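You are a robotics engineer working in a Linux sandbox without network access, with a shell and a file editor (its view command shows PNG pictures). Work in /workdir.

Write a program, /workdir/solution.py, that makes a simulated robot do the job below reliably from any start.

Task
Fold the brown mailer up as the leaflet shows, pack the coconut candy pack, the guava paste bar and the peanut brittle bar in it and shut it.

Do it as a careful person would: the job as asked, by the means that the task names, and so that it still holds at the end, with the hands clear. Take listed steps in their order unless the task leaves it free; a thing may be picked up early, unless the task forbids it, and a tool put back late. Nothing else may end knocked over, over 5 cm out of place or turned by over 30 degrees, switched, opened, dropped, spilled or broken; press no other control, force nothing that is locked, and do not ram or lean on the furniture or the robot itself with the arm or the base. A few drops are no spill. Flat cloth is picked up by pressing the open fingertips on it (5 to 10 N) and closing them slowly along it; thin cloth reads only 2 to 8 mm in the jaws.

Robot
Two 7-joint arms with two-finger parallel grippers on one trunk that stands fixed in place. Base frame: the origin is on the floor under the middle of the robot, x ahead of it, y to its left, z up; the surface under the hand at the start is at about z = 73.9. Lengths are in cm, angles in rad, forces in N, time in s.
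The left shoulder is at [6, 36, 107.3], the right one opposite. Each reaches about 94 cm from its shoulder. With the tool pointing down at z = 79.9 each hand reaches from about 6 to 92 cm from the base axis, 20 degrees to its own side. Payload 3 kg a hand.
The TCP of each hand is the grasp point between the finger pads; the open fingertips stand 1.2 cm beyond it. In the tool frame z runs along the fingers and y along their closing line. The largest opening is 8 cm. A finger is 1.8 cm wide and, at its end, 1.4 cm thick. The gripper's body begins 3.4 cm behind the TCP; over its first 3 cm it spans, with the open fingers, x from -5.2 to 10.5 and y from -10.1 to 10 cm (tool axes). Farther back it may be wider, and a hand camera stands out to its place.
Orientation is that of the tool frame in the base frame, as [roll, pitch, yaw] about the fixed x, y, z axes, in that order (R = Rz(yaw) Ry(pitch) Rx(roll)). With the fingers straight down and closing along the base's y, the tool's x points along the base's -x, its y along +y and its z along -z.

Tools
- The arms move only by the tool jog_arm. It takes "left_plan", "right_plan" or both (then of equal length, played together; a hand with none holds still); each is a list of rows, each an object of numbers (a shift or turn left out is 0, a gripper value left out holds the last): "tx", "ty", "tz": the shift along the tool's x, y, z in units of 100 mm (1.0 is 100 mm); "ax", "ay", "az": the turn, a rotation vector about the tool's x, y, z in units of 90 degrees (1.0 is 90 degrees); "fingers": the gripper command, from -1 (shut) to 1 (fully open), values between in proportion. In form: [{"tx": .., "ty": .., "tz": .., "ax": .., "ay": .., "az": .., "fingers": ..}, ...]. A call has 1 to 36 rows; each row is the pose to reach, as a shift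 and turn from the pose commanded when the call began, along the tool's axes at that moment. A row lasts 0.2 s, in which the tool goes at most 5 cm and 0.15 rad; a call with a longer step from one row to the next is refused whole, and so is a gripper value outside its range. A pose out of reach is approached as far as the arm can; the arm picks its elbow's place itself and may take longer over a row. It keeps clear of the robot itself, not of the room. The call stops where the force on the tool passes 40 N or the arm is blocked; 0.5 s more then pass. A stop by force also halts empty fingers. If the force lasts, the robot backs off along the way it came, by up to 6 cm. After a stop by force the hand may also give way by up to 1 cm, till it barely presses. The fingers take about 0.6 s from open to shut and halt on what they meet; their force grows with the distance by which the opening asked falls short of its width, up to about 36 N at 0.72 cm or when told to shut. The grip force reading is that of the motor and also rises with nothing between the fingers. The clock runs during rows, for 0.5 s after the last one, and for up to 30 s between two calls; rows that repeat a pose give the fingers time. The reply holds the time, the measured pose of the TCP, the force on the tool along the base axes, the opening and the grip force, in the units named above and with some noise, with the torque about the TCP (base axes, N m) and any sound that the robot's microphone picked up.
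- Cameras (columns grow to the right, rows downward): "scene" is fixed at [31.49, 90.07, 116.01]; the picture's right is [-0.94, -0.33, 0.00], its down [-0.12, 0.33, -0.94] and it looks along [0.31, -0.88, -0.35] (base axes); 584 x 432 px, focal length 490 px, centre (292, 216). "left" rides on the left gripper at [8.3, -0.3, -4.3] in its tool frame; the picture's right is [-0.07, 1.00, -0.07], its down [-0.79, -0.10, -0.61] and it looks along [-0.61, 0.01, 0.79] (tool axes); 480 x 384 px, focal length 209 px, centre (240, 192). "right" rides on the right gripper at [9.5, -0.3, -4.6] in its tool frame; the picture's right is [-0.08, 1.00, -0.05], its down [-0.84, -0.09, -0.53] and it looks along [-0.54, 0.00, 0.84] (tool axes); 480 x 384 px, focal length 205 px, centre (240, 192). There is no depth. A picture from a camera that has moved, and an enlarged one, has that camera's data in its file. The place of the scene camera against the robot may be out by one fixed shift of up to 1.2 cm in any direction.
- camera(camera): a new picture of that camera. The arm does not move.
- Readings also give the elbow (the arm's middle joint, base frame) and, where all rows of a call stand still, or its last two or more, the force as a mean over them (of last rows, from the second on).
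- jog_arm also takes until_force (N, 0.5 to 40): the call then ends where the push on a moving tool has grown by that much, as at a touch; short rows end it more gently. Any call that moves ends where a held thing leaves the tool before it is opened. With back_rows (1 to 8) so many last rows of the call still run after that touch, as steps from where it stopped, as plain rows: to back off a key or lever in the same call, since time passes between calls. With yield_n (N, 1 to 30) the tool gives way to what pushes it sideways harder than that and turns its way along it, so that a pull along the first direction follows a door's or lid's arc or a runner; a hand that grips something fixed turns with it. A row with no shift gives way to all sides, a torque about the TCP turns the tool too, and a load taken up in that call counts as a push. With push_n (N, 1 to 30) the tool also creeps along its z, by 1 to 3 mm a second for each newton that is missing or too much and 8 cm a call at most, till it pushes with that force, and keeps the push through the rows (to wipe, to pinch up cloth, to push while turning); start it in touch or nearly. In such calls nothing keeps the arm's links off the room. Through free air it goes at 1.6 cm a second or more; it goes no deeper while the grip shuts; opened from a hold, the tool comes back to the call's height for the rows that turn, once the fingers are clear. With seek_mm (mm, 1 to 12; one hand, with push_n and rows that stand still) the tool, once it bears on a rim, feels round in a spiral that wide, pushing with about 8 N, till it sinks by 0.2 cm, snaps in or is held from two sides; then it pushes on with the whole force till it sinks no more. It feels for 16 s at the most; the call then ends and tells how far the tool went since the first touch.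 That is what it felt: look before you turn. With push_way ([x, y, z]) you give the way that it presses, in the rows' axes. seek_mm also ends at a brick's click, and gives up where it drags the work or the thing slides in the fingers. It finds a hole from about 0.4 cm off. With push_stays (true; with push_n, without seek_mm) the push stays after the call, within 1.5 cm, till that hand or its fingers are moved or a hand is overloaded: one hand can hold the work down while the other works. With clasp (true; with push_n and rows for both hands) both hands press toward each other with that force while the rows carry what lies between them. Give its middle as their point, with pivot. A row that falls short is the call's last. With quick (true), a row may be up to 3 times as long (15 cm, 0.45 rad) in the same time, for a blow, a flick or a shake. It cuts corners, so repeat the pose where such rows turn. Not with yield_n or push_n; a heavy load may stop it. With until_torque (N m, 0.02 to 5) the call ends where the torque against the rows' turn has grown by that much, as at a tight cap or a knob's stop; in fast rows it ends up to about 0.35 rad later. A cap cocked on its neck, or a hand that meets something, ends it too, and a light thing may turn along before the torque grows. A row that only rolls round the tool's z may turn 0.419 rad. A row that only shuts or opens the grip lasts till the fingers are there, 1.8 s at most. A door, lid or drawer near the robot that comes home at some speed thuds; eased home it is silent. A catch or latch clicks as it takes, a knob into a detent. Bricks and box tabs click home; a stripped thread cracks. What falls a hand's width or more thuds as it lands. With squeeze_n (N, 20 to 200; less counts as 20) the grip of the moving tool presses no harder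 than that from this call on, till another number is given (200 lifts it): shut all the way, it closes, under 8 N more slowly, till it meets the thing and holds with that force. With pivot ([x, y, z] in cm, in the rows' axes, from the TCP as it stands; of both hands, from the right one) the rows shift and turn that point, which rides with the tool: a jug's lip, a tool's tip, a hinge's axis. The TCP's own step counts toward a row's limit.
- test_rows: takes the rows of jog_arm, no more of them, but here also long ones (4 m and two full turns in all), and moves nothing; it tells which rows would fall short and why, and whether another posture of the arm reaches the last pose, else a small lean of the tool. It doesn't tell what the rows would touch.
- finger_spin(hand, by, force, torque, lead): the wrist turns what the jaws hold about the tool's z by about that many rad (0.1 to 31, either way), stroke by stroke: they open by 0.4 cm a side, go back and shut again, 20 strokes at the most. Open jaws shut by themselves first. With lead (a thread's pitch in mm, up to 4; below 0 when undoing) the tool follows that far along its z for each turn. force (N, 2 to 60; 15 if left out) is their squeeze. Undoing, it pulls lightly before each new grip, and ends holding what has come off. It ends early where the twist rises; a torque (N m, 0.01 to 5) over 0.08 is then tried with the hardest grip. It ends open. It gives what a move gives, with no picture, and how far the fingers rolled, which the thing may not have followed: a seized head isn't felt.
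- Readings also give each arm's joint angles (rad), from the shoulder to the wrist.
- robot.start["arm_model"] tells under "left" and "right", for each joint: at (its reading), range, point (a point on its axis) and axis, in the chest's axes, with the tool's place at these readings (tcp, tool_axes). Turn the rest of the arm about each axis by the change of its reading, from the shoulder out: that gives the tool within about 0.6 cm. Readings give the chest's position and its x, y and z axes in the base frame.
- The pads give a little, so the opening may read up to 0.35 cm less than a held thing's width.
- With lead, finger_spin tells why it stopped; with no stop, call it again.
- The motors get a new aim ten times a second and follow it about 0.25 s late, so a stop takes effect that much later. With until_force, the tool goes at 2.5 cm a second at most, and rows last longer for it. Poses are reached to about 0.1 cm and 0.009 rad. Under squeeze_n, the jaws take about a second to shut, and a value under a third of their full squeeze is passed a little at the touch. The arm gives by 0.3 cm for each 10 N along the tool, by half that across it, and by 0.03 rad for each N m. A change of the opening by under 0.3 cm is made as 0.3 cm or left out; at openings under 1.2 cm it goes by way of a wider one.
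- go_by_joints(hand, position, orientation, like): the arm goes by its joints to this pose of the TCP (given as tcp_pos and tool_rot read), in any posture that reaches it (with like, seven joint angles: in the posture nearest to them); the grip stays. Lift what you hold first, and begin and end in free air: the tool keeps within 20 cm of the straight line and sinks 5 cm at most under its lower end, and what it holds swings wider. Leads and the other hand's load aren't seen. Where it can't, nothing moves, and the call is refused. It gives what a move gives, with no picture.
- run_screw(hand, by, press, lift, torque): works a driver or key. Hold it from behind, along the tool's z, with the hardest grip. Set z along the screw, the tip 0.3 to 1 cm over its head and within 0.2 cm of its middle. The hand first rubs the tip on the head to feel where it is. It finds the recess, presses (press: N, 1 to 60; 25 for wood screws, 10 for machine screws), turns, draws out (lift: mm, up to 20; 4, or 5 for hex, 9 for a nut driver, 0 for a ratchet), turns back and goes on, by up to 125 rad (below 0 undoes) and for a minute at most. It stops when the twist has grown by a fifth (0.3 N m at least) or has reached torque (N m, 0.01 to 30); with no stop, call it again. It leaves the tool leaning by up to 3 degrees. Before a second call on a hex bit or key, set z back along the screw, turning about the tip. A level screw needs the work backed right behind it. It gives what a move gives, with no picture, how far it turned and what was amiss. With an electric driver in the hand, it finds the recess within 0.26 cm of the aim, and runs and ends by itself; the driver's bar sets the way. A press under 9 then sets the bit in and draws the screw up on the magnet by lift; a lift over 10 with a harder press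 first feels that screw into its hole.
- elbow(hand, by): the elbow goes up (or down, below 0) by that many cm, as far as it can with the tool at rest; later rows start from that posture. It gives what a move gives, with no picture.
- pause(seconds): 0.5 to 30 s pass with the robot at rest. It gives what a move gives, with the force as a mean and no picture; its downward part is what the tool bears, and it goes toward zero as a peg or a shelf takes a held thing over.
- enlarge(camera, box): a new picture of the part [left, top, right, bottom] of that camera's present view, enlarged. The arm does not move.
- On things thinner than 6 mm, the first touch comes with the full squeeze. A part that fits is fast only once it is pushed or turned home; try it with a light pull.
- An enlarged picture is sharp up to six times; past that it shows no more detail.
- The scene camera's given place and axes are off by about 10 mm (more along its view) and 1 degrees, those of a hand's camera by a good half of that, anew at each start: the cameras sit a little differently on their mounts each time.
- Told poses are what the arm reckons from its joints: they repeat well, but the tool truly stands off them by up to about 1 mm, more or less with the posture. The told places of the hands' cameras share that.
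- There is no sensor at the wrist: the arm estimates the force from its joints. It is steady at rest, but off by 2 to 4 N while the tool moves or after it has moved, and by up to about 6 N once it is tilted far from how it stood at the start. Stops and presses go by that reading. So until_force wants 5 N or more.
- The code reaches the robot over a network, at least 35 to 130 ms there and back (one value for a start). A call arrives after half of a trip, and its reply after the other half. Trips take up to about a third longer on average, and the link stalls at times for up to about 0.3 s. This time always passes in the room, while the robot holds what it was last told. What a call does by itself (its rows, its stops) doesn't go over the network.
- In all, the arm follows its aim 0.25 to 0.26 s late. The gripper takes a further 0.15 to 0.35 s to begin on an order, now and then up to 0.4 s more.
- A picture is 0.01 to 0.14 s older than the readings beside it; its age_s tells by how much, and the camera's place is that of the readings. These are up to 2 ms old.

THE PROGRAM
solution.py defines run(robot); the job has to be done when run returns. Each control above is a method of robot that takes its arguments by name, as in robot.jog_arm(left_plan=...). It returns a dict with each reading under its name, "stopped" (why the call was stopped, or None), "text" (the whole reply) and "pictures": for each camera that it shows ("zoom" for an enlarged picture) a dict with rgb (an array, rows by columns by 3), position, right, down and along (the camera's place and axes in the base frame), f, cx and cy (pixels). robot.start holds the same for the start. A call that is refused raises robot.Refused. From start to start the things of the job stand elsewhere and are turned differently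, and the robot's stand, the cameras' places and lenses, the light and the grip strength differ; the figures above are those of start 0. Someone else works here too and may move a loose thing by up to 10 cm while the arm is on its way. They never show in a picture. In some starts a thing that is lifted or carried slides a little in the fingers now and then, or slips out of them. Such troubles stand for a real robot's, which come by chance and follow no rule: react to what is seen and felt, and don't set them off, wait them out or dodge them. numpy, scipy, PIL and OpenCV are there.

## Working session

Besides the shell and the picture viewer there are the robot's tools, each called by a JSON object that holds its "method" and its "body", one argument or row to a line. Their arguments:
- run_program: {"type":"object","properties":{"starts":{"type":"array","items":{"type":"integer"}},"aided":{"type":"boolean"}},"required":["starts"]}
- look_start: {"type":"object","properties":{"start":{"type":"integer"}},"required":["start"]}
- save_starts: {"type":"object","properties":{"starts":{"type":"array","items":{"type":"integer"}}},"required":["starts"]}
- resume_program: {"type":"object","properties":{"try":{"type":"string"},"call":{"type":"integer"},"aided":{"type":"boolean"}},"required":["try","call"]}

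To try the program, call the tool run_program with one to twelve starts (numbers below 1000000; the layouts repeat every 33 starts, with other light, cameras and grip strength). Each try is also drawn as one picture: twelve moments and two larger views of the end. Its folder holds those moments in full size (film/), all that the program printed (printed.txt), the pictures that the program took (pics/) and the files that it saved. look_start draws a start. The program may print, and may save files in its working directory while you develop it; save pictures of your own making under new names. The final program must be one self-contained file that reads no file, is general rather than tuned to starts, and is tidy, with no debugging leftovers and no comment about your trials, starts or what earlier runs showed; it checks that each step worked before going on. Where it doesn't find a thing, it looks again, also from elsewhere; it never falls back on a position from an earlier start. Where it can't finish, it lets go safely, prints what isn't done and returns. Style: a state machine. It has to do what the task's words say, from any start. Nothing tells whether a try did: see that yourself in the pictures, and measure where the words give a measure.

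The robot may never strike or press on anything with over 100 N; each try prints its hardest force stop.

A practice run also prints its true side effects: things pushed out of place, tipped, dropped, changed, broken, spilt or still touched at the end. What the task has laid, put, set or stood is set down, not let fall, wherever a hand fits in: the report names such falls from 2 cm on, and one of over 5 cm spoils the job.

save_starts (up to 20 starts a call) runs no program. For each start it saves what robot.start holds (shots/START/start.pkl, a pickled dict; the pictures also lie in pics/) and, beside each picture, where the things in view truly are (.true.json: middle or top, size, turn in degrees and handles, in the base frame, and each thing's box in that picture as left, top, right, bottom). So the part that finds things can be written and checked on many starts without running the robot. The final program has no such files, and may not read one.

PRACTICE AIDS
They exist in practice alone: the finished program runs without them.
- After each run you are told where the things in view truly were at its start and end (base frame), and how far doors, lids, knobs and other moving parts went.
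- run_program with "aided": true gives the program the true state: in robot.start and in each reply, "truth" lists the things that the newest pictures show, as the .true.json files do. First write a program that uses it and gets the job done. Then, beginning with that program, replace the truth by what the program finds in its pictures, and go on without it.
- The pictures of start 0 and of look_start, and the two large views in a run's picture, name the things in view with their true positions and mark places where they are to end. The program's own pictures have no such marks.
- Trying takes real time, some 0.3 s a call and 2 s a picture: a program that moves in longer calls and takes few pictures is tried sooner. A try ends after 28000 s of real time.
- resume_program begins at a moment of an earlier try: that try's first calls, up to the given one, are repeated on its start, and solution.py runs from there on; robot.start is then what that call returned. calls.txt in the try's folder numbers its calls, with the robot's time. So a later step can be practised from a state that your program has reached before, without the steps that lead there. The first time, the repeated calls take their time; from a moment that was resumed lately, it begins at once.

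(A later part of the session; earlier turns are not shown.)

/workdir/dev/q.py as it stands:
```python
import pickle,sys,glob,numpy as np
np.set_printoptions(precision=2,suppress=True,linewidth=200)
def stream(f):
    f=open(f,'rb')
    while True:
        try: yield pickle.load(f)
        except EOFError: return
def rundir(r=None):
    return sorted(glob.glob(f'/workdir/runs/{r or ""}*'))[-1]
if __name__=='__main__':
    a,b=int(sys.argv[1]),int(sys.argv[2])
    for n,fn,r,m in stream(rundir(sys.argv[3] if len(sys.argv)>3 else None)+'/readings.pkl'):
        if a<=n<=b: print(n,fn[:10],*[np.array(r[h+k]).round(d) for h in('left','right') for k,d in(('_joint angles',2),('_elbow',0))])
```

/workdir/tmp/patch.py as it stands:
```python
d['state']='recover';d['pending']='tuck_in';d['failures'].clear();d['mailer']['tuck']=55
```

```bash
cd /workdir && cat src/c_vision.py; cat dev/hooks.py; cat dev/det.sh dev/brief.sh; ls runs | tail -8
```

```text
# ---------------------------------------------------------------- seeing

def lookup(image, pixels, outside=0):
    pixels = np.asarray(pixels, np.float32)
    return cv2.remap(image, pixels[..., 0], pixels[..., 1], cv2.INTER_LINEAR,
                     borderValue=(outside,) * 4)


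class View:
    """A hand camera's picture, sorted by colour. 'tone' is the card's hue in that camera."""

    def __init__(self, picture, hand, tone=None):
        self.picture, self.hand = picture, hand
        self.place = np.array(picture["position"], float)
        self.axes = np.column_stack([picture[key] for key in ("right", "down", "along")])
        self.spread = 0.0
        colour = np.log(cv2.GaussianBlur(picture["rgb"].astype(np.float32), (0, 0), 0.8) + 4)
        self.red = colour[..., 0] - colour[..., 1]
        self.blue = colour[..., 2] - colour[..., 1]
        self.light = colour[..., 1]
        self.tone, leeway = (tone, 0.17) if tone is not None else ((0.14, -0.35), 0.28)
        red, blue = self.red - self.tone[0], self.blue - self.tone[1]
        self.open = np.float32(1 - self.cover(picture["fingers"]))
        self.table = self.open * ((red < -0.32) & (self.light > 3.6))
        self.card = self.open * ((abs(red) < 0.26) & (abs(blue + 0.03) < leeway))

    def corrected(self, mount):
        """The view with its mount's error taken out: shift, turn and the blur of edges."""
        view = copy.copy(self)
        view.place = self.place + self.axes @ mount[:3]
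        view.axes = self.axes @ Rotation.from_rotvec(mount[3:6]).as_matrix()
        view.spread = mount[6]
        return view

    def ignore_floor(self, table):
        """The floor before the table may have the card's colour."""
        rows, columns = np.indices(self.card.shape)
        rays = np.dstack([columns - self.picture["cx"], rows - self.picture["cy"],
                          np.full(rows.shape, self.picture["f"])]) @ self.axes.T
        hits = self.place + rays * (table.z - self.place[2]) / np.minimum(rays[..., 2:], -1)
        self.card = self.card * (table.depth(hits) > 0)

    def pixels(self, points):
        local = (points - self.place) @ self.axes
        centre = np.array([self.picture["cx"], self.picture["cy"]]) - 0.5
        return centre + self.picture["f"] * local[..., :2] / np.maximum(local[..., 2:], 0.5)

    def wrapper(self, sweet):
        """Where the picture has the colour of that sweet's wrapper."""
        red, blue = self.red - self.tone[0], self.blue - self.tone[1]
        if sweet == GUAVA:
            match = (red > 0) & (red + blue > 0.25)
        elif sweet == PEANUT:
            match = (blue < -0.13) & (abs(red) < 0.3)
        else:
            match = (blue > 0.08) & (abs(red + 0.15) < 0.15) & (self.light > np.median(self.light))
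        return match.astype(np.float32)

    def cover(self, shape):
        """The pixels on which the shape lies."""
        cover = np.zeros(self.red.shape, np.uint8)
        for frame, slab in shape:
            for z in (0, slab.thickness):
                corners = self.pixels(apply(frame, at_height(slab.corners, z)))
                cv2.fillPoly(cover, [np.round(corners * 8).astype(np.int32)], 1, shift=3)
        return cover

    def agreement(self, mailer):
        """By how many pixels card outweighs table where the mailer would be."""
        return float(np.sum((self.card - self.table) * self.cover(mailer_shape(mailer))))

    def contrast(self, mailer, name):
        """How clearly the free edges of that panel show."""
        frame, (_, _, outward, slab) = panel_frames(mailer)[name], PANELS[name]
        points = apply(frame, at_height(slab.rim, CARD / 2))
        free = (slab.normals @ outward[:2] > -0.9) & (points[:, 2] > mailer["z"] + 1)
        start = self.pixels(points)
        along = self.pixels(apply(frame, at_height(slab.rim + slab.normals[:, ::-1] * [-0.25, 0.25], CARD / 2))) - start
        across = along[:, ::-1] * [1, -1] / (np.linalg.norm(along, axis=1, keepdims=True) + 1e-9)
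        steps = [np.ptp(lookup(self.light, (start + shift * along)[:, None] + across[:, None] * np.c_[-2:3]), axis=1)
                 for shift in (-1, 0, 1)]
        return np.sum(np.minimum(steps, 0.25).mean(0) * free) / max(1, free.sum())

    def edges(self, shape, reach, card):
        """Pairs the shape's outline with the nearby steps from the thing to the table.

        Gives each pair's slab, point on the slab, outward direction and place in the
        picture, and how many outline points lie in the picture at all.
        """
        parts = []
        for index, (frame, slab) in enumerate(shape):
            along = slab.normals[:, ::-1] * [-1, 1]
            low, high, ahead, beside = (
                self.pixels(apply(frame, at_height(points, z))) for points, z in (
                    (slab.rim, 0), (slab.rim, slab.thickness),
                    (slab.rim + 0.1 * along, 0), (slab.rim + 0.1 * slab.normals, 0)))
            out = (ahead - low)[:, ::-1] * [1, -1]
            out /= np.linalg.norm(out, axis=1, keepdims=True) + 1e-9
            out *= np.sign(np.sum(out * (beside - low), 1, keepdims=True))
            upper = np.sum(out * (high - low), 1, keepdims=True) > 0
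            parts.append((np.full(len(out), index), np.hstack([slab.rim, upper * slab.thickness]),
                          out, np.where(upper, high, low)))
        index, points, out, start = map(np.concatenate, zip(*parts))

        def sample(image, offsets, outside=0):
            return lookup(image, start[:, None] + out[:, None] * offsets[:, None], outside)

        bare = sample(self.cover(shape) + (1 - self.open), np.array([2.0, 4.0]), 1).max(1) == 0
        offsets = np.arange(-reach, reach + 0.1, 0.25)
        step = sum(sample(self.red, offsets - d) - sample(self.red, offsets + d) for d in (1, 2))
        inside = self.card if card else 1 - self.table
        fits = (sample(self.table, offsets + 3) > 0.5) & (sample(inside, offsets - 3) > 0.5)
        peak = (step >= np.roll(step, 1, 1)) & (step >= np.roll(step, -1, 1))
        score = step * fits * peak * (abs(offsets) < reach) * (1 - 0.4 * abs(offsets) / reach)
        keep = bare & (score.max(1) > 0.2)
        found = start + out * offsets[score.argmax(1), None]
        return (index[keep], points[keep], out[keep], found[keep]), bare.sum()


Fit = namedtuple("Fit", "state matched share")
MOUNT_DOUBT = (0.6, 0.6, 0.6, 0.012, 0.012, 0.012, 0.5)


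def mount_of(state, hand):
    return np.array([state.get((hand, i), 0.0) for i in range(len(MOUNT_DOUBT))])


def fit_outline(shape_of, guess, doubt, views, reaches=(14, 9, 5, 3)):
    """Adjusts the state's entries named in 'doubt' till its outline lies on the one seen."""
    keys, scale = list(doubt), np.array(list(doubt.values()), float)
    first = np.array([guess.get(key, 0.0) for key in keys])

    def unpack(change):
        state = {**guess, **dict(zip(keys, first + change * scale))}
        cameras = [v.corrected(mount_of(state, v.hand)) if (v.hand, 0) in doubt else v for v in views]
        return state, shape_of(state), cameras

    def misfit(change):
        _, shape, cameras = unpack(change)
        frames = np.array([frame for frame, _ in shape])
        gaps = []
        for view, (index, points, out, found) in zip(cameras, pairs):
            placed = np.einsum("nij,nj->ni", frames[index, :3, :3], points) + frames[index, :3, 3]
            gaps.append(np.sum((view.pixels(placed) - found) * out, 1) + view.spread)
        return np.concatenate(gaps)

    change, unit = np.zeros(len(keys)), np.eye(len(keys))
    for reach in reaches:
        _, shape, cameras = unpack(change)
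        pairs, shown = zip(*(view.edges(shape, reach, shape_of is mailer_shape) for view in cameras))
        gaps = misfit(change)
        slope = np.column_stack([(misfit(change + 0.01 * way) - gaps) / 0.01 for way in unit])
        move = np.zeros(len(keys))
        for tolerance in (reach, reach / 2, reach / 4, reach / 4):
            weighted = slope.T / (1 + ((gaps + slope @ move) / tolerance) ** 2) ** 2
            move = -np.linalg.solve(weighted @ slope + unit, weighted @ gaps + change)
        change += move
    matched = int(np.sum(abs(misfit(change)) < 1.5))
    return Fit(unpack(change)[0], matched, matched / max(1, sum(shown)))


FOLD_RANGE = {"front": (0, 110), "back": (0, 120), "lid": (-80, 92), "tuck": (-20, 110),
              "ear": (-60, 120), "wing": (-10, 125), "wall": (0, 91)}


def fold_angle(view, mailer, name):
    """The angle of one crease that fits the picture best."""
    def score(angle):
        state = folded(mailer, name, angle)
        return view.agreement(state) / 3000 + view.contrast(state, name) - abs(angle - mailer.get(name, 0)) / 800

    return max(range(*FOLD_RANGE[name.split()[-1]], 2), key=score)


def search_mailer(views, mailer):
    """Roughly where the mailer has got to, when it is no longer where it was."""
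    for shift, turn in ((3, 12), (0.8, 3)):
        places = [{**mailer, "x": mailer["x"] + i * shift, "y": mailer["y"] + j * shift, "yaw": mailer["yaw"] + k * turn}
                  for i, j, k in itertools.product(range(-4, 5), range(-4, 5), range(-3, 4))]
        mailer = max(places, key=lambda place: sum(view.agreement(place) for view in views))
    return mailer


def in_tray(view, mailer, name):
    """Whether that sweet's wrapper shows through the tray's opening."""
    opening, pile = (view.cover([(raised(frame_of(mailer), z), Slab(rectangle(-x, x, -y, y), height))])
                     for x, y, z, height in ((8.7, 5.2, 7.8, 0), (5, 3, 2, 3)))
    inside = opening * pile > 0
    red, blue = view.red[inside] - view.tone[0], view.blue[inside] - view.tone[1]
    match = {COCONUT: (blue > 0.12) & (red < 0.15), GUAVA: (red > 0.35) | (red + blue > 0.35),
             PEANUT: blue < -0.5}[name]
    return match.mean() > 0.17


class Grid:
    """A plan of the table top, with rows along the robot's x and columns along its y."""
    CELL = 0.5
    ORIGIN = np.array([5.0, -85.0])
    POINTS = np.stack(np.meshgrid(np.arange(5, 105, CELL), np.arange(-85, 85, CELL), indexing="ij"), -1)

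    @classmethod
    def cells(cls, points):
        return ((points - cls.ORIGIN) / cls.CELL)[..., ::-1]

    @classmethod
    def seen(cls, view, image, z):
        return lookup(image, view.pixels(at_height(cls.POINTS, z)))

    @classmethod
    def drawn(cls, polygons):
        plan = np.zeros(cls.POINTS.shape[:2], np.uint8)
        for corners in polygons:
            cv2.fillPoly(plan, [np.round(cls.cells(corners) * 8).astype(np.int32)], 1, shift=3)
        return plan > 0

    @classmethod
    def away_from(cls, taken):
        return cls.CELL * cv2.distanceTransform((~taken).astype(np.uint8), cv2.DIST_L2, 5)

    @classmethod
    def least(cls, plan, points):
        return float(lookup(plan, cls.cells(points[None, :, :2])).min())

    @classmethod
    def search(cls, layers, yaws, radius):
        """The best place and turn for (plan, pattern) layers, the patterns drawn round PIVOT."""
        size = 2 * round(radius / cls.CELL) + 1
        centre = cls.cells(np.array([PIVOT["x"], PIVOT["y"]]))
        best = (-np.inf, None)
        for yaw in yaws:
            warp = cv2.getRotationMatrix2D(tuple(centre), yaw, 1)
            warp[:, 2] += size // 2 - centre
            score = sum(cv2.filter2D(np.float32(plan), -1,
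                                     cv2.warpAffine(np.float32(pattern / pattern.sum()), warp, (size, size)),
                                     borderType=cv2.BORDER_CONSTANT) for plan, pattern in layers)
            if score.max() > best[0]:
                x, y = cls.POINTS[np.unravel_index(score.argmax(), score.shape)]
                best = (score.max(), {"x": x, "y": y, "yaw": float(yaw)})
        return best


PIVOT = {"x": 55.0, "y": 0.0, "z": 0.0, "yaw": 0.0}


def bare_table(views, z):
    return np.max([Grid.seen(view, view.table, z) for view in views], 0) > 0.5


def find_blank(views, z):
    """Roughly where the flat blank lies."""
    card = sum(Grid.seen(view, view.card, z) for view in views)
    table = sum(Grid.seen(view, view.table, z) for view in views)
    votes = (card - table) / np.maximum(card + table, 1)
    blank = Grid.drawn(footprint(mailer_shape(PIVOT)))
    around = ~blank & (Grid.away_from(blank) < 3)
    score, place = Grid.search([(votes, blank), (-votes, around)], range(-180, 180, 3), 36)
    if score < 0.9:
        raise Trouble("the flat mailer is not to be seen")
    return {**place, "z": z}


def card_tone(views, mailer):
    """The card's hue as these views of one camera show it."""
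    points = apply(frame_of(mailer), at_height(np.mgrid[-8:8.5, -12:30].T, CARD))
    hues = np.concatenate([
        lookup(np.dstack([view.red, view.blue]), view.pixels(points))[lookup(view.card, view.pixels(points)) > 0.9]
        for view in views])
    if len(hues) < 50:
        raise Trouble("a hand camera does not see the mailer")
    return np.median(hues, 0)


def find_sweets(views, mailer, names, near=None):
    """The states of those of the named sweets that the views show."""
    z = mailer["z"] + SWEET_HEIGHT / 2
    clear = bare_table(views, z) | Grid.drawn(footprint(mailer_shape(mailer)))
    unhidden = [view.open * (1 - view.cover(mailer_shape(mailer))) for view in views]
    shown = np.maximum(sum(Grid.seen(view, part, z) for view, part in zip(views, unhidden)), 1)
    allowed = ~clear
    if near is not None:
        allowed &= np.linalg.norm(Grid.POINTS - [near["x"], near["y"]], axis=-1) < 20
    size = {"z": mailer["z"], "length": 10.3, "width": 5.0}
    body = Grid.drawn(footprint(sweet_shape({**PIVOT, "length": 9.3, "width": 4.2})))
    around = abs(Grid.away_from(body) - 1.9) < 0.6
    found = {}
    for name in sorted(names, key=lambda name: name == COCONUT):
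        colour = sum(Grid.seen(view, view.wrapper(name) * part, z) for view, part in zip(views, unhidden)) / shown
        score, place = Grid.search([(np.minimum(colour, 0.6) * allowed - clear, body), (clear, around)],
                                   range(0, 180, 6), 9)
        if score < 1.05:
            continue
        fit = fit_outline(sweet_shape, {**size, **place}, SWEET_DOUBT, views)
        if fit.matched > 20 and 8.5 < fit.state["length"] < 13 and 3.7 < fit.state["width"] < 6.6:
            found[name] = fit.state
            allowed &= Grid.away_from(Grid.drawn(footprint(sweet_shape(fit.state)))) > 1
    return found


SWEET_DOUBT = {"x": 2, "y": 2, "yaw": 15, "length": 1, "width": 0.6}


def find_table_edge(views, z):
    """The table's near edge as the line x = slope * y + offset."""
    top = cv2.morphologyEx(bare_table(views, z).astype(np.uint8), cv2.MORPH_OPEN, np.ones((7, 7)))
    columns = np.flatnonzero(top.any(0))
    points = Grid.POINTS[top.argmax(0)[columns], columns] - [Grid.CELL / 2, 0]
    on_line = np.zeros(len(points), bool)
    for a, b in itertools.combinations(points[::6], 2):
        slope = (b[0] - a[0]) / (b[1] - a[1])
        close = abs(points[:, 0] - a[0] - slope * (points[:, 1] - a[1])) < 0.6
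        if abs(slope) < 0.8 and close.sum() > on_line.sum():
            on_line = close
    if on_line.sum() < 60:
        raise Trouble("the table's edge is not to be seen")
    return np.polyfit(points[on_line, 1], points[on_line, 0], 1)




# ======== DEV HOOKS
import pickle, builtins, sys, traceback, base64, zlib, time
np.set_printoptions(precision=2,suppress=True,linewidth=220)
_log=open('log.txt','w');_det=open('detail.txt','w')
def LOG(*a): builtins.print(*a,file=_log,flush=True);builtins.print(*a,file=_det,flush=True)
def print(*a): builtins.print(*a);':' not in a[0][:16] and LOG('PRINT',*a)
def _tru(r): return {t['name'].replace('brown mailer ',''):t for t in r.get('truth') or []}
_REF={'front wall':(0,-5.65),'back wall':(0,5.65),'left outer wall':(-9.82,0),'right outer wall':(9.82,0)}
_FLAT={'left inner wall':(-18.02,0),'right inner wall':(18.02,0),'left wall top':(-17.33,0),'right wall top':(17.33,0),'lid':(0,13.15)}
def _fitbox(T):
    m=T['brown mailer'];a=[(0,0)];b=[m['centre'][:2]]
    for n,p in {**_REF,**_FLAT}.items():
        if n in T and (n in _REF or abs(T[n]['pivot'][2]-m['centre'][2])<.25): a.append(p);b.append(T[n]['pivot'][:2])
    a=np.array(a,float);b=np.array(b);A0=a-a.mean(0);B0=b-b.mean(0)
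    t=np.degrees(np.arctan2((A0[:,0]*B0[:,1]-A0[:,1]*B0[:,0]).sum(),(A0*B0).sum())) if len(a)>2 else m['yaw']
    t=m['yaw']+np.clip(wrapped(t-m['yaw']),-.5,.5);c=b.mean(0)-rot(Z,t)[:2,:2]@a.mean(0)
    return dict(x=c[0],y=c[1],z=m['centre'][2]-.15,yaw=t)
def _ab(n): return ''.join(w[0] for w in n.split()).upper() if n!='lid' else 'lid'
def _err(J,T,m=None):
    m=m or J.mailer
    if 'brown mailer' not in T or not m: return ''
    t=_fitbox(T);D=np.linalg.inv(frame_of(m))@frame_of(t)
    return f"[{D[0,3]:.2f} {D[1,3]:.2f} {D[2,3]:.1f} {wrapped(t['yaw']-m['yaw']):.1f}{' t%d'%T['brown mailer']['tilt'] if T['brown mailer']['tilt'] else ''}]"
def _skeleton(model,r,h):
    m=model[h];q=np.array(r[h+'_joint angles'])-m['at'];T=np.eye(4);P=[]
    for i in range(7):
        P.append(apply(T,m['point'][i]));a=np.array(m['axis'][i]);T=T@hinge(np.array(m['point'][i]),a/np.linalg.norm(a),np.degrees(q[i]))
    tcp=apply(T,m['tcp']);P.append(tcp+(P[-1]-tcp)*1.0)
    z=(tcp-P[6])/np.linalg.norm(tcp-P[6]);P=[P[0],P[2],P[3],P[4],tcp-20.7*z,tcp-7*z]
    return np.array(P)+r['chest position']
def _gap(model,r):
    S=[np.concatenate([np.linspace(a,b,12) for a,b in zip(P,P[1:])]) for P in (_skeleton(model,r,h) for h in HANDS)]
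    D=np.linalg.norm(S[0][:,None]-S[1],axis=-1);i,j=np.unravel_index(D.argmin(),D.shape);return D.min(),f'{i/12:.1f}/{j/12:.1f}'
_MODEL={'left': {'at': [0.35151, -0.10856, 0.08831, 2.22128, 0.01065, 1.02887, 0.43389], 'axis': [[0.0, 0.0, -1.0], [0.3442, 0.9389, 0.0], [0.1018, -0.0373, -0.9941], [0.4251, 0.9051, 0.0096], [-0.7774, 0.3597, 0.516], [0.4202, 0.9075, 0.0004], [0.0001, -0.0004, 1.0]], 'point': [[6.0, 36.0, 0.0], [6.0, 36.0, 0.0], [2.78, 37.18, 31.41], [10.2, 33.68, 32.3], [43.88, 18.0, 19.56], [43.88, 18.0, 19.56], [51.86, 14.31, 8.85]], 'tcp': [51.86, 14.31, -1.15]}, 'right': {'at': [0.03072, -0.18117, 0.00419, 2.43299, 0.0007, 0.88977, 0.03403], 'axis': [[0.0, 0.0, 1.0], [-0.0307, 0.9995, 0.0], [-0.18, -0.0055, 0.9836], [-0.0348, 0.9994, -0.0008], [0.7764, 0.0266, -0.6297], [-0.0343, 0.9994, -0.0002], [-0.0002, -0.0002, -1.0]], 'point': [[6.0, -36.0, 0.0], [6.0, -36.0, 0.0], [0.31, -36.17, 31.08], [8.42, -35.89, 32.57], [43.43, -34.68, 14.8], [43.43, -34.68, 14.8], [52.22, -34.38, 4.1]], 'tcp': [52.22, -34.39, -5.9]}}
class _Spy:
    def __init__(s,robot,n=0): s._r=robot;s.n=n;s.J=None;s.T={};s.seen={};s.seen2={};s.start=robot.start;s.Refused=robot.Refused;s.t=0;s.fm={};s.rd=open('readings.pkl','wb')
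    def changes(s,seen,th=1.2):
        ch=[]
        for n,t in sorted(s.T.items()):
            if 'now' in t and abs(t['now']-seen.get(n,0))>th: ch.append(f"{_ab(n)}={t['now']:.0f}");seen[n]=t['now']
        return ' '.join(ch)
    def __getattr__(s,name):
        def call(**k):
            f=sys._getframe(1)
            while isinstance(f.f_locals.get('self'),Arms): f=f.f_back
            s.n+=1
            r=getattr(s._r,name)(**k);s.T=_tru(r);s.t=r.get('t',s.t);J=s.J
            if J is None or 'left_tcp_pos' not in r: return r
            B=frame_of(J.mailer) if J.mailer else np.eye(4);I=np.linalg.inv(B);o=[]
            for h in HANDS:
                T=pose(r[h+'_tcp_pos'],Rotation.from_euler('xyz',r[h+'_tool_rot']).as_matrix());F=B[:3,:3].T@r[h+'_ft_force']
                if np.linalg.norm(F)>max(14,s.fm.get(f.f_code.co_name,0)): s.fm[f.f_code.co_name]=round(np.linalg.norm(F))
                o.append(f"{h[0].upper()}{apply(I@T,TIP*Z).round(1)}F{F.round().astype(int)}w{r[h+'_width']}" if h+'_plan' in k else f"{h[0]}F{F.round().astype(int)}")
            g=_gap(_MODEL,r);o.append(f"g{g[0]:.0f}@{g[1]} q3:{r['left_joint angles'][2]:.1f},{r['right_joint angles'][2]:.1f}");pickle.dump((s.n,f.f_code.co_name,{k:v for k,v in r.items() if k.startswith(('left_','right_','chest p'))},J.mailer),s.rd);s.rd.flush()
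            if g[0]<s.fm.get('gap',(17,))[0]: s.fm['gap']=(round(float(g[0]),1),s.n)
            ex={k:v for k,v in r.items() if k not in('text','truth','pictures','t','stops so far') and v and not k.startswith(('left_','right_','chest','stopped in')) and 'joints allow' not in k}
            builtins.print(s.n,f.f_code.co_name,*o,s.changes(s.seen2),_err(J,s.T),file=_det,flush=True)
            if ex: LOG('   !',s.n,f.f_code.co_name,str(ex)[:200])
            return r
        return call
def run(robot):
    S=_Spy(robot,_RESUME[0] if _RESUME else 0)
    if 'left_tcp_pos' not in S.start: S.start=S.pause(seconds=.5)
    J=S.J=Job(S);shots=open('shots.pkl','wb')
    if _RESUME:
        d=pickle.loads(zlib.decompress(base64.b85decode(_RESUME[1])));J.arms.aim=d.pop('aim');J.arms.held=d.pop('held');first=d.pop('state');tb=d.pop('table');J.__dict__.update(d)
        if tb: J.table=Table.__new__(Table);J.table.__dict__.update({k:v.astype('f') if isinstance(v,np.ndarray) else v for k,v in tb.items()})
    def wrap_state(name):
        fn=getattr(J,name)
        def state():
            LOG(f"{name} #{S.n} t{S.t:.0f}",S.changes(S.seen),_err(J,S.T),S.fm or '');S.fm={}
            d={k:v for k,v in J.__dict__.items() if k not in('robot','arms','survey_views','table','last_look','pending') and not callable(v)}
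            d.update(pending=J.pending and J.pending.__name__,held=J.arms.held,aim=J.arms.aim,state=name,table=J.table and {k:(np.clip(v,-30,30)*4).round().astype('f2')/4 if isinstance(v,np.ndarray) else v for k,v in J.table.__dict__.items()})
            pickle.dump(d,open(f'state{S.n}.pkl','wb'))
            if name==_STOP: return None
            try: return fn()
            except (Trouble,robot.Refused):
                tb=traceback.extract_tb(sys.exc_info()[2]);LOG('   TROUBLE',S.n,'>'.join(t.name for t in tb[1:5]),str(sys.exc_info()[1])[:250],S.changes(S.seen));raise
        state.__name__=name;state.__doc__=fn.__doc__;setattr(J,name,state)
    for name in _STATES: wrap_state(name)
    if J.pending: J.pending=getattr(J,J.pending)
    if _RESUME and first!='survey':
        sv=J.survey
        def once(): J.survey=sv;return getattr(J,first)
        once.__name__='survey';J.survey=once
    view=J.view
    def view2(hand):
        v=view(hand);pickle.dump(dict(n=S.n,hand=hand,picture={**v.picture,'fingers':[(f,__import__('types').SimpleNamespace(**vars(s))) for f,s in v.picture['fingers']]},tone=v.tone,mount=J.mounts[hand],mailer=dict(J.mailer),sweets=copy.deepcopy(J.sweets),truth=S.T,fn=[f.name for f in traceback.extract_stack()[-6:-1]],tools={h:J.arms.measured(h) for h in HANDS},widths={h:J.arms.opening(h) for h in HANDS}),shots);shots.flush();return v
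    J.view=view2
    global fit_outline
    fo=fit_outline
    def fit2(shape,guess,doubt,views,*a,**k):
        f=fo(shape,guess,doubt,views,*a,**k)
        if shape is mailer_shape and (S.n!=S.__dict__.get('lastfit') or f.share<.45):
            S.lastfit=S.n
            h=views[0].hand;g=distance(J.arms.aim[h],J.arms.measured(h))
            LOG(f'   fit#{S.n}{h[0]} {f.matched} {f.share:.2f}',_err(J,S.T,guess),'->',_err(J,S.T,f.state) or np.array([f.state[k]-guess[k] for k in ('x','y','yaw')]),*[f"{k[0]+' '+k.split(' ',1)[1] if ' ' in k else k}={f.state[k]:.0f}" for k in doubt if k in PANELS],'|',S.changes(S.seen),f'off{g[0]:.2f},{g[1]:.3f}' if g[0]>.08 or g[1]>.004 else '')
        return f
    fit_outline=fit2
    t0=time.time()
    try: J.run()
    except Exception: LOG(''.join(traceback.format_exc().splitlines(True)[-7:])[:700])
    if J.work: LOG('work',*[np.array([p[k] for k in('x','y','yaw')]) for p in (J.work,J.edge)],J.first)
    LOG(f'END #{S.n} t{S.t:.0f} real{time.time()-t0:.0f}',S.changes(S.seen),S.fm or '')
#!/bin/bash
# usage: det.sh from to [run]
d=${3:+/workdir/runs/$3}; d=${d:-$(ls -d /workdir/runs/*/ | sort -V | tail -1)}
awk -v a=$1 -v b=$2 '$1+0>=a && $1+0<=b' $d/detail.txt | sed 's/ g[0-9]*@[^ ]* q3:[^ ]*//; s/  */ /g; s/\[ /[/g; s/\. / /g' | cut -c1-150
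#!/bin/bash
# usage: brief.sh N  -> compact log of last N runs
for d in $(ls -d /workdir/runs/*/ | sort -V | tail -${1:-1}); do echo "== $d"
python3 - "$d" <<'PY'
import sys,re
out=[];worst=[0,0];sh=1
for l in open(sys.argv[1]+'log.txt'):
    l=l.rstrip()
    if l.lstrip().startswith('fit#'):
        p=l.split();m=re.search(r'-> \[\s*(\S+)\s+(\S+)\s+(\S+)\s*([^\s\]]*)',l)
        e=max(abs(float(m[1])),abs(float(m[2])));a=re.findall(r'(?:[lr] )?[a-z ]+=-?\d+',l.split('|')[0].split(']')[-1])
        if float(p[2])<.5 or e>.25 or int(p[1])<50: out.append('\n'+l[:150]+'\n')
        else:
            a=[''.join(w[0] for w in x.split('=')[0].split())+x.split('=')[1] for x in a]
            t=l.split('|')[1].replace('=','').split()
            if a: out.append('('+' '.join(a)+('|'+' '.join(t) if t else '')+')')
    elif re.match(r'\w+ #\d+ t',l): out.append(l.split()[0]+l.split()[1]+(re.sub(r"[' ]",'',l[l.index('{'):]) if '{' in l and re.search(r": ([3-9]\d|1\d\d)",l) else '')+(' '+' '.join(l.split()[2:4]) if l.startswith('END') else ''))
    elif 'click' in l and 'stopped' not in l: out.append('click')
    else: out.append('\n'+l[:230]+'\n')
print(re.sub(r'\n\s*\n','\n',' '.join(out)))
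PY
done; date
102_start62
103_start62
104_start62
105_start62
106_start52
106_start59
107_start52
107_start59
```

```bash
cd /workdir && cat runs/107_start52/log.txt | cut -c1-220 | head -80; bash dev/det.sh 70 100 107_start52; python3 dev/q.py 78 90 107_start52
```

```text
survey #0 t0   
   fit#10l 896 0.81 [0.44 0.56 0.4 0.0] -> [0.12 0.03 -0.0 -0.2] |  
feel_table #10 t13  [0.12 0.03 -0.0 -0.2] 
   fit#24l 898 0.81 [0.15 0.04 -0.1 0.0] -> [0.15 0.04 -0.1 0.0] |  off0.15,0.002
plan_slide #24 t41  [0.15 0.04 -0.1 0.0] 
   fit#28l 294 0.82 [0.19 0.12 -0.1 0.0] -> [0.12 0.11 -0.1 -0.2] |  
park_sweet #28 t46  [0.12 0.11 -0.1 -0.2] 
   ! 36 pick {'stopped': 'stopped in row 3 (right hand): the held thing left the tool; the commanded pose is now the measured one'}
plan_slide #41 t71  [0.12 0.11 -0.1 -0.1] 
   fit#45l 290 0.82 [0.19 0.12 -0.1 0.0] -> [0.13 0.13 -0.1 -0.1] |  
park_sweet #45 t76  [0.13 0.13 -0.1 -0.1] 
plan_slide #57 t96  [0.14 0.14 -0.1 -0.1] 
   fit#61l 287 0.81 [0.19 0.12 -0.1 0.0] -> [0.16 0.07 -0.1 -0.0] |  
park_sweet #61 t101  [0.16 0.07 -0.1 -0.0] 
plan_slide #73 t122  [0.20 0.09 -0.1 0.2] 
   fit#77l 301 0.84 [0.19 0.12 -0.1 0.0] -> [0.17 0.08 -0.1 -0.3] |  
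slide_blank #77 t128  [0.17 0.08 -0.1 -0.3] 
   fit#80l 149 0.90 [0.19 0.10 -0.1 -0.1] -> [0.12 0.01 -0.1 0.3] |  
   ! 84 slide_blank {'stopped': 'stopped in row 2 (right hand): the force on the tool passed its limit at 40 N (the readings are from after the stop); the commanded pose is now the measured one'}
   TROUBLE 84 slide_blank>move stopped in row 2 (right hand): the force on the tool passed its limit at 40 N (the readings are from after the stop); the commanded pose is now the measured one 
recover #84 t146  [0.32 -0.33 -0.1 0.6] 
plan_slide #88 t157 RFE=11 [0.05 -1.20 -0.1 0.6] 
   ! 89 rise {'right hand out of reach, approached as far as the arm can': 'row 2 (row 2: the arm is stretched; short by 3.2 cm and 0.0 rad)'}
   ! 90 rise {'right hand out of reach, approached as far as the arm can': 'row 1 (row 1: the arm is stretched; short by 2.2 cm and 0.0 rad)'}
   ! 91 rise {'right hand out of reach, approached as far as the arm can': 'row 1 (row 1: the arm is stretched; short by 2.3 cm and 0.0 rad)'}
   ! 92 rise {'right hand out of reach, approached as far as the arm can': 'row 1 (row 1: the arm is stretched; short by 2.0 cm and 0.0 rad)'}
   TROUBLE 92 plan_slide>rise>move>move right hand out of reach, approached as far as the arm can: row 1 (row 1: the arm is stretched; short by 2.0 cm and 0.0 rad) 
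recover #92 t161  [0.05 -1.20 -0.1 0.6] 
survey #94 t164  [0.05 -1.20 -0.1 0.6] 
   ! 95 rise {'right hand out of reach, approached as far as the arm can': 'row 1 (row 1: the arm is stretched; short by 1.2 cm and 0.0 rad)'}
   ! 96 rise {'right hand out of reach, approached as far as the arm can': 'row 1 (row 1: the arm is stretched; short by 2.9 cm and 0.0 rad)'}
   ! 97 rise {'right hand out of reach, approached as far as the arm can': 'row 1 (row 1: the arm is stretched; short by 2.6 cm and 0.0 rad)'}
   ! 98 rise {'right hand out of reach, approached as far as the arm can': 'row 1 (row 1: the arm is stretched; short by 2.3 cm and 0.0 rad)'}
   TROUBLE 98 survey>rise>move>move right hand out of reach, approached as far as the arm can: row 1 (row 1: the arm is stretched; short by 2.3 cm and 0.0 rad) 
recover #98 t167  [0.05 -1.20 -0.1 0.6] 
survey #100 t170  [0.05 -1.20 -0.1 0.6] 
   ! 101 rise {'right hand out of reach, approached as far as the arm can': 'row 1 (row 1: the arm is stretched; short by 1.7 cm and 0.0 rad)'}
   ! 102 rise {'right hand out of reach, approached as far as the arm can': 'row 1 (row 1: the arm is stretched; short by 1.2 cm and 0.0 rad)'}
   ! 103 rise {'right hand out of reach, approached as far as the arm can': 'row 1 (row 1: the arm is stretched; short by 1.0 cm and 0.0 rad)'}
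   ! 104 rise {'right hand out of reach, approached as far as the arm can': 'row 1 (row 1: the arm is stretched; short by 0.8 cm and 0.0 rad)'}
   TROUBLE 104 survey>rise>move>move right hand out of reach, approached as far as the arm can: row 1 (row 1: the arm is stretched; short by 0.8 cm and 0.0 rad) 
recover #104 t173  [0.05 -1.20 -0.1 0.6] 
survey #106 t175  [0.05 -1.20 -0.1 0.6] 
   fit#122l 1291 0.89 [0.62 0.37 0.4 0.0] -> [0.25 -0.08 -0.1 0.1] |  off0.25,0.005
feel_table #122 t194  [0.25 -0.08 -0.1 0.1] 
   fit#137l 1293 0.89 [0.21 -0.08 -0.1 -0.0] -> [0.22 -0.08 -0.1 -0.0] |  off0.19,0.000
plan_slide #137 t224  [0.22 -0.08 -0.1 -0.0] 
   fit#143l 287 0.90 [0.59 -0.13 -0.1 0.0] -> [0.28 -0.08 -0.1 0.1] |  
slide_blank #143 t233  [0.28 -0.08 -0.1 0.1] 
   TROUBLE 143 slide_blank the hands have no room to slide the mailer 
recover #143 t233  [0.28 -0.08 -0.1 0.1] 
plan_slide #145 t237  [0.28 -0.08 -0.1 0.1] 
   fit#149l 288 0.91 [0.59 -0.13 -0.1 0.0] -> [0.19 -0.01 -0.1 0.1] |  
slide_blank #149 t240  [0.19 -0.01 -0.1 0.1] 
   TROUBLE 149 slide_blank the hands have no room to slide the mailer 
recover #149 t240  [0.19 -0.01 -0.1 0.1] 
plan_slide #151 t243  [0.19 -0.01 -0.1 0.1] 
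   fit#155l 289 0.92 [0.59 -0.13 -0.1 0.0] -> [0.30 -0.11 -0.1 0.1] |  
slide_blank #155 t247  [0.30 -0.11 -0.1 0.1] 
   TROUBLE 155 slide_blank the hands have no room to slide the mailer 
give_up #155 t247  [0.30 -0.11 -0.1 0.1] 
work [ 49   4 -98] [ 52.     4.01 -98.  ] right
END #157 t251 real251  
70 park_sweet L[35.2 -7.1 4.1]F[1 1 -1]w4.26 rF[-2 0 0] [0.20 0.09 -0.1 0.2]
71 park_sweet L[35.2 -7.1 0.6]F[1 0 0]w4.26 rF[-3 0 0] [0.20 0.09 -0.1 0.2]
72 let_go L[35.2 -7.1 0.6]F[1 0 0]w5.05 rF[-3 0 0] [0.20 0.09 -0.1 0.2]
73 park_sweet L[35.1 -7.1 6.6]F[2 0 0]w5.05 rF[-2 -1 1] [0.20 0.09 -0.1 0.2]
74 rise L[35.1 -7.1 30.3]F[2 -1 0]w5.05 R[-19.8 40.6 44.6]F[-2 0 2]w7.94 [0.19 0.09 -0.1 0.1]
75 go_overhead L[33.8 9.8 44.5]F[2 2 0]w8.02 R[-19.8 40.8 44.4]F[-3 0 1]w7.94 [0.16 0.07 -0.1 -0.0]
78 slide_blank L[16.7 -7.2 8.9]F[0 0 0]w0.0 R[-16.4 7.7 9 ]F[0 0 2]w0.0 [0.19 0.10 -0.1 -0.1]
81 slide_blank L[16.8 -7.3 2.5]F[1 1 -1]w0.0 R[-16.2 7.8 2.4]F[-2 -1 2]w0.0 [0.12 0.01 -0.1 0.3]
82 slide_blank L[16.8 -7.3 0 ]F[1 0 0]w0.0 R[-16.2 7.8 0.1]F[-2 0 3]w0.0 [0.12 0.01 -0.1 0.3]
83 slide_blank L[4.2 18.2 0.1]F[1 0 -1]w0.0 R[-23.1 -3.7 0 ]F[-4 0 0]w0.0 [-9.20 7.05 -0.1 62.1]
84 slide_blank L[16.4 -7 0 ]F[0 -1 0]w0.0 R[-15.7 7.4 -0 ]F[0 1 3]w0.99 [0.32 -0.33 -0.1 0.6]
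85 let_go L[16.9 -7 0 ]F[12 -5 3]w2.77 rF[-9 5 2] LBE=1 [-0.50 0.02 -0.1 -1.0]
86 withdraw L[16.4 -7 20.8]F[-2 -1 -1]w3.0 rF[-2 2 2] RFE=11 [-0.14 -0.17 -0.1 -0.9]
87 let_go lF[-2 -1 -1] R[-15.8 7.5 -0.1]F[-2 1 2]w3.0 [0.01 -1.20 -0.1 0.6]
88 withdraw lF[-2 -1 -1] R[-15.7 7.5 20.8]F[0 2 0]w3.0 [0.05 -1.20 -0.1 0.6]
89 rise L[16.4 -7 27.1]F[0 -1 -1]w3.0 R[-15.6 7.5 23.9]F[-2 1 0]w3.0 [0.05 -1.20 -0.1 0.6]
90 rise L[16.4 -6.9 28.7]F[0 -1 0]w3.0 R[-15.3 7.5 24.9]F[-2 1 1]w3.0 [0.05 -1.20 -0.1 0.6]
91 rise L[16.4 -6.9 29.5]F[0 -1 -1]w3.0 R[-15.3 7.6 25.4]F[-2 2 2]w3.0 [0.05 -1.20 -0.1 0.6]
92 rise L[16.4 -6.9 29.9]F[1 -1 -2]w3.0 R[-15.2 7.5 25.7]F[-2 1 1]w3.0 [0.05 -1.20 -0.1 0.6]
93 let_go L[16.4 -6.9 29.9]F[1 -1 -1]w4.48 rF[-2 2 1] [0.05 -1.20 -0.1 0.6]
94 let_go lF[1 -1 -1] R[-15.2 7.5 25.8]F[-2 2 1]w4.48 [0.05 -1.20 -0.1 0.6]
95 rise L[16.4 -6.9 30.1]F[1 -1 -2]w4.48 R[-15 7.6 26.9]F[-1 3 0]w4.48 [0.05 -1.20 -0.1 0.6]
96 rise L[16.4 -6.9 30.2]F[1 -1 -2]w4.48 R[-14.9 7.6 27.4]F[-1 4 2]w4.48 [0.05 -1.20 -0.1 0.6]
97 rise L[16.4 -6.9 30.3]F[1 -1 -2]w4.48 R[-14.8 7.6 27.7]F[0 2 1]w4.48 [0.05 -1.20 -0.1 0.6]
98 rise L[16.5 -6.9 30.2]F[1 -1 -1]w4.48 R[-14.7 7.6 28 ]F[-2 2 1]w4.48 [0.05 -1.20 -0.1 0.6]
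99 let_go L[16.5 -6.9 30.2]F[1 -2 -1]w6.0 rF[-2 3 2] [0.05 -1.20 -0.1 0.6]
100 let_go lF[1 -2 -2] R[-14.7 7.6 28.1]F[-2 3 2]w6.0 [0.05 -1.20 -0.1 0.6]
78 slide_blan [ 0.1   0.49  0.09  2.01 -0.07  0.64 -2.38] [ 28.  33. 131.] [-0.08  0.75  0.52  1.68 -0.47  0.84  1.7 ] [ 33. -34. 126.]
81 slide_blan [ 0.11  0.63  0.08  1.99 -0.1   0.53 -2.36] [ 31.  33. 128.] [-0.03  0.86  0.45  1.66 -0.51  0.74  1.72] [ 35. -33. 122.]
82 slide_blan [ 0.11  0.69  0.08  1.97 -0.11  0.49 -2.36] [ 32.  32. 126.] [-0.03  0.91  0.45  1.64 -0.55  0.72  1.74] [ 36. -33. 121.]
83 slide_blan [ 0.82  0.6  -0.12  2.15  0.18  0.4  -0.98] [ 24.  19. 129.] [ 0.14  1.47  0.55  0.54 -0.58  1.21  0.39] [ 37. -27. 103.]
84 slide_blan [ 0.81  0.6  -0.12  2.15  0.18  0.4  -0.98] [ 24.  19. 129.] [ 0.15  1.49  0.55  0.5  -0.58  1.23  0.38] [ 37. -27. 103.]
85 let_go [ 0.82  0.6  -0.12  2.16  0.18  0.4  -0.98] [ 24.  19. 129.] [ 0.15  1.49  0.54  0.49 -0.58  1.23  0.38] [ 37. -27. 103.]
86 withdraw [ 0.84  0.16 -0.16  2.16  0.04  0.83 -0.88] [ 16.  27. 137.] [ 0.14  1.48  0.55  0.52 -0.58  1.22  0.38] [ 37. -27. 103.]
87 let_go [ 0.84  0.16 -0.16  2.16  0.04  0.83 -0.88] [ 16.  27. 137.] [ 0.14  1.48  0.55  0.52 -0.58  1.22  0.38] [ 37. -27. 103.]
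88 withdraw [ 0.84  0.16 -0.16  2.16  0.04  0.83 -0.88] [ 16.  27. 137.] [ 0.11  1.14  0.56  0.61 -0.51  1.47  0.39] [ 37. -28. 114.]
89 rise [ 0.84  0.07 -0.17  2.1   0.01  0.98 -0.87] [ 14.  29. 138.] [ 0.17  1.18  0.54  0.44 -0.49  1.57  0.35] [ 37. -26. 113.]
90 rise [ 0.84  0.05 -0.16  2.08  0.01  1.02 -0.87] [ 14.  30. 138.] [ 0.16  1.12  0.48  0.53 -0.43  1.54  0.36] [ 37. -27. 115.]
```

```bash
cd /workdir && bash dev/det.sh 58 72 107_start59; python3 dev/q.py 60 68 107_start59; grep -n -A3 -B3 "^ *66" runs/107_start59/calls.txt | cut -c1-300; bash dev/det.sh 294 304 107_start59
```

```text
58 go_overhead L[41 -14.7 44.5]F[1 -1 0]w8.0 R[-9.2 21.9 44.6]F[1 -2 1]w8.0 [0.11 -0.03 -0.1 -0.1]
61 slide_blank L[16.3 -7.8 8.9]F[0 0 0]w0.0 R[-16.1 7.7 8.9]F[0 -1 0]w0.0 [0.06 0.01 -0.1 -0.1]
64 slide_blank L[16.3 -7.8 2.5]F[0 0 2]w0.0 R[-16.3 7.8 2.5]F[1 -1 1]w0.0 [0.03 0.02 -0.1 -0.1]
65 slide_blank L[16.3 -7.8 0.1]F[0 -1 1]w0.0 R[-16.3 7.8 0.1]F[1 0 3]w0.0 [0.03 0.02 -0.1 -0.1]
66 slide_blank L[8.5 21.2 0 ]F[0 -3 0]w0.99 R[-19.9 1.2 0.1]F[1 -3 2]w0.0 [-6.03 11.23 -0.1 60.6]
67 let_go L[8.6 21.3 0 ]F[2 -1 2]w2.9 rF[-2 -3 1] [-6.47 11.58 -0.1 61.8]
68 withdraw L[8.4 21.2 20.8]F[-1 -1 0]w2.99 rF[1 -2 1] [-6.27 11.68 0.0 61.9]
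69 let_go lF[0 -1 0] R[-20 1.2 0.2]F[1 -2 1]w2.99 [-4.75 10.76 0.0 61.4]
70 withdraw lF[-1 -1 1] R[-20 1.2 20.9]F[-2 -1 0]w2.99 [-4.75 10.76 0.0 61.4]
71 rise L[8.4 21.1 30.4]F[-1 -1 0]w2.99 R[-19.9 1.2 30.4]F[1 -2 0]w2.99 [-4.75 10.76 0.0 61.4]
72 go_overhead L[40.9 -14.6 44.7]F[1 0 0]w7.98 R[-9.2 22 44.7]F[1 -1 3]w8.0 [-4.70 10.78 0.0 61.9]
61 slide_blan [-0.07  0.42  0.61  2.26 -0.44  0.58 -0.06] [ 25.  33. 133.] [-0.1   0.32  0.24  2.32 -0.14  0.52  1.18] [ 24. -36. 135.]
64 slide_blan [ 0.04  0.57  0.48  2.22 -0.58  0.47  0.04] [ 29.  31. 130.] [-0.05  0.48  0.17  2.29 -0.22  0.37  1.24] [ 28. -36. 132.]
65 slide_blan [ 0.08  0.63  0.43  2.2  -0.62  0.43  0.07] [ 30.  31. 128.] [-0.05  0.55  0.16  2.27 -0.27  0.33  1.28] [ 30. -36. 130.]
66 slide_blan [ 0.81  0.68  0.27  2.03 -0.37  0.48  1.48] [ 22.  16. 127.] [-0.23  0.72  0.35  1.98 -0.48  0.52  0.35] [ 33. -39. 126.]
67 let_go [ 0.82  0.68  0.27  2.03 -0.37  0.48  1.48] [ 22.  16. 127.] [-0.23  0.72  0.35  1.98 -0.48  0.52  0.35] [ 33. -39. 126.]
68 withdraw [ 0.7   0.26  0.42  2.05 -0.14  0.86  1.32] [ 16.  24. 136.] [-0.23  0.72  0.35  1.98 -0.48  0.52  0.35] [ 33. -39. 126.]
63-63 101.8 s camera
64-64 103.4 s jog_arm
65-65 105.5 s jog_arm
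66:66 112.3 s jog_arm
67-67 113.6 s jog_arm
68-68 117.8 s jog_arm
69-69 119.2 s jog_arm
294 pick L[-37 5.2 24 ]F[1 1 0]w8.0 rF[-1 2 1] [0.01 -0.00 -0.1 0.1]
296 pick L[-37 4.9 11 ]F[0 1 1]w8.0 rF[-2 2 2] [0.01 -0.00 -0.1 0.1]
298 pick L[-37 5 3.5]F[0 1 0]w7.29 rF[-2 2 1] [0.01 -0.00 -0.1 0.1]
299 pick L[-37.1 5 0.5]F[0 0 2]w7.29 rF[-2 2 1] [0.01 -0.00 -0.1 0.1]
300 pick L[-37.1 5 0.5]F[0 0 1]w0.0 rF[-2 2 1] [0.01 -0.00 -0.1 0.1]
301 let_go L[-37.1 5 0.5]F[0 0 1]w2.99 rF[-2 2 1] [0.01 -0.00 -0.1 0.1]
302 withdraw L[-37.1 5 20.9]F[-1 1 1]w2.99 rF[-1 1 0] [0.01 -0.00 -0.1 0.1]
303 recover L[-37 4.9 38.4]F[0 1 -1]w2.99 rF[0 2 0] [0.04 -0.03 -0.1 0.2]
304 recover lF[1 1 1] rF[-1 1 1] [0.04 -0.03 -0.1 0.2]
```

```bash
cd /workdir && cat dev/tv2.py dev/sv.py; ls runs | wc -l; ls runs | sed 's/_start/:/' | tr '\n' ' '; nproc; cat dev/build.py dev/ed.py
```

```text
import sys,time;sys.path.insert(0,'dev')
from tru import *
exec(''.join(open(f).read() for f in sorted(glob.glob('src/?_*.py'))))
np.set_printoptions(precision=1,suppress=True,linewidth=200)
P3=lambda p:np.array([p[k] for k in('x','y','yaw')]);ims=[]
for s in (1,6,19,26,29):
    t0=time.time()
    out,_=pickle.load(open(f'runs/075_start{s}/survey.pkl','rb'))
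    J=Job.__new__(Job);V=[View(p,h) for tag,h,p,_,_ in out[2:]]
    J.mailer=find_blank(V,74.);J.tones={h:card_tone([v for v in V if v.hand==h],J.mailer) for h in HANDS}
    J.survey_views=[View(v.picture,v.hand,J.tones[v.hand]) for v in V]
    SW=SWEETS
    if s==26: SWEETS=(COCONUT,PEANUT)
    J.calibrate({'z':1.5});SWEETS=SW;T=J.table
    J.work=T.work_place();J.first,J.edge=T.edge_place(J.work);J.path=T.slide_path(J.mailer,J.edge)
    print(s,P3(J.work),P3(J.edge),J.first,len(J.path),T.stroke(J.path),[n[:5] for n in J.in_the_way()],round(time.time()-t0))
    im=np.zeros(T.room.shape+(3,),np.uint8);im[T.inside>0]=(40,120,40);im[T.room<0]=(90,90,90);need=room_needed(J.path,J.work);im[need]+=np.uint8([0,30,70])
    dr=lambda ps,c:cv2.polylines(im,[np.round(Grid.cells(p[:,:2])).astype(np.int32) for p in ps],True,c)
    dr(footprint(mailer_shape(J.mailer)),(255,255,255));dr(footprint(mailer_shape(J.edge)),(0,255,255));dr([apply(frame_of(J.work),at_height(HIGH_ZONE.corners,0))],(255,0,0))
    for n,q in J.sweets.items():
        dr(footprint(sweet_shape(q)),(0,0,255))
        if n in J.in_the_way():
            p=T.parking_place('left' if q['y']>J.mailer['y'] else 'right',q,[o for o in J.sweets.values() if o is not q],need);q.update(x=p[0],y=p[1]);dr(footprint(sweet_shape(q)),(255,0,255))
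    ims.append(cv2.resize(im[::-1,::-1],None,fx=1.3,fy=1.3))
cv2.imwrite('tmp/a.png',np.vstack([np.hstack(ims[:3]),np.hstack(ims[3:]+[ims[0]*0])]))
import sys,glob,json,time
exec(''.join(open(f).read() for f in sorted(glob.glob('/workdir/src/?_*.py'))))
np.set_printoptions(precision=2,suppress=True,linewidth=200)
def pic(f):
    d=json.load(open(f[:-3]+'json'));d['rgb']=cv2.imread(f)[...,::-1].copy();return d,f[:-4].split('_')[-1]
def survey(run,n=6):
    P=[pic(f) for f in sorted(glob.glob(f'/workdir/runs/{run}/pics/*.png'))[3:3+n]]
    J=Job.__new__(Job)
    for i,(p,h) in enumerate(P):
        A=Arms.__new__(Arms);A.opening=lambda h:8;A.measured=lambda h:J.overhead(h,*STATIONS[i//2]);A.robot=type('R',(),{'camera':lambda s,camera:{'pictures':{h:p}}})();P[i]=A.picture(h),h
    V=[View(*p) for p in P]
    J.mailer=find_blank(V,74.);J.tones={h:card_tone([v for v in V if v.hand==h],J.mailer) for h in HANDS}
    J.survey_views=[View(v.picture,v.hand,J.tones[v.hand]) for v in V]
    return J
if __name__=='__main__':
    J=survey(sys.argv[1],int(sys.argv[2]))
    gs=Grid.search;fo=fit_outline
    def g2(*a): r=gs(*a);print('search',r);return r
    def f2(*a): r=fo(*a);print('fit',r.matched,r.share,{k:round(v,1) for k,v in r.state.items() if isinstance(k,str)});return r
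    Grid.search=g2;fit_outline=f2
    J.calibrate({'z':1.5})
117
003:1 004:27 005:27 006:27 007:27 008:27 009:27 010:27 011:27 012:27 013:23 014:23 015:23 016:23 017:23 018:27 019:23 020:23 021:23 022:23 023:8 024:8 025:0 026:0 027:0 028:0 029:0 030:0 031:0 032:0 033:0 034:0 035:0 036:0 037:0 038:0 039:0 040:0 041:0 042:0 043:0 044:0 045:0 046:0 047:3 047:33 047:7 047:8 047:9 048:0 049:0 050:0 051:0 052:0 053:0 054:0 055:0 056:0 057:0 058:0 059:0 060:0 061:0 062:0 063:0 064:0 065:0 066:0 067:0 068:0 069:0 070:0 071:0 072:0 073:0 074:0 075:1 075:19 075:26 075:29 075:6 076:18 077:6 078:6 079:6 080:6 081:6 082:6 083:6 084:6 085:6 086:6 087:6 088:6 089:6 090:6 091:6 092:6 093:1 094:1 095:27 096:27 097:27 098:5 099:5 100:59 100:62 101:59 101:62 102:62 103:62 104:62 105:62 106:52 106:59 107:52 107:59 2
# usage: build.py [final] [stop=STATE] [resume=RUN:CALL]
import sys,glob,re,zlib,base64
a=dict((x.split('=')+[1])[:2] for x in sys.argv[1:])
src=''.join(open(f).read() for f in sorted(glob.glob('/workdir/src/?_*.py')))
if 'final' not in a:
    job=src[src.index('class Job'):]
    names=[n for n in re.findall(r'    def (\w+)\(self\):',job) if re.search(r'self\.'+n+r'\b(?!\()',job)]
    res=None
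    if 'resume' in a:
        r,n=a['resume'].split(':');import pickle;d=pickle.load(open(f'/workdir/runs/{r}/state{n}.pkl','rb'));exec(open('/workdir/tmp/patch.py').read() if 'patch' in a else '');res=(int(n),base64.b85encode(zlib.compress(pickle.dumps(d))))
    src+=open('/workdir/dev/hooks.py').read()+f'\n_STATES={names!r}\n_STOP={a.get("stop")!r}\n_RESUME={res!r}\n'
    if 'extra' in a: src+=open(a['extra']).read()
compile(src,'s','exec');open('/workdir/solution.py','w').write(src)
def sub(f,*pairs):
    p=f'/workdir/src/{f}.py' if '/' not in f else f;s=open(p).read()
    for a,b in zip(pairs[::2],pairs[1::2]):
        assert s.count(a)==1,(s.count(a),a)
        s=s.replace(a,b)
    open(p,'w').write(s)
def func(f,name,new):
    import ast
    p=f'/workdir/src/{f}.py';s=open(p).read();L=s.split('\n');t=ast.parse(s)
    c=[n for top in t.body for n in ([top]+(top.body if isinstance(top,ast.ClassDef) else [])) if getattr(n,'name','')==name];assert len(c)==1,(name,len(c))
    n=c[0];a=min([n.lineno]+[d.lineno for d in n.decorator_list])
    L[a-1:n.end_lineno+(0 if new else 1)]=new.strip('\n').split('\n') if new else [];open(p,'w').write('\n'.join(L))
```

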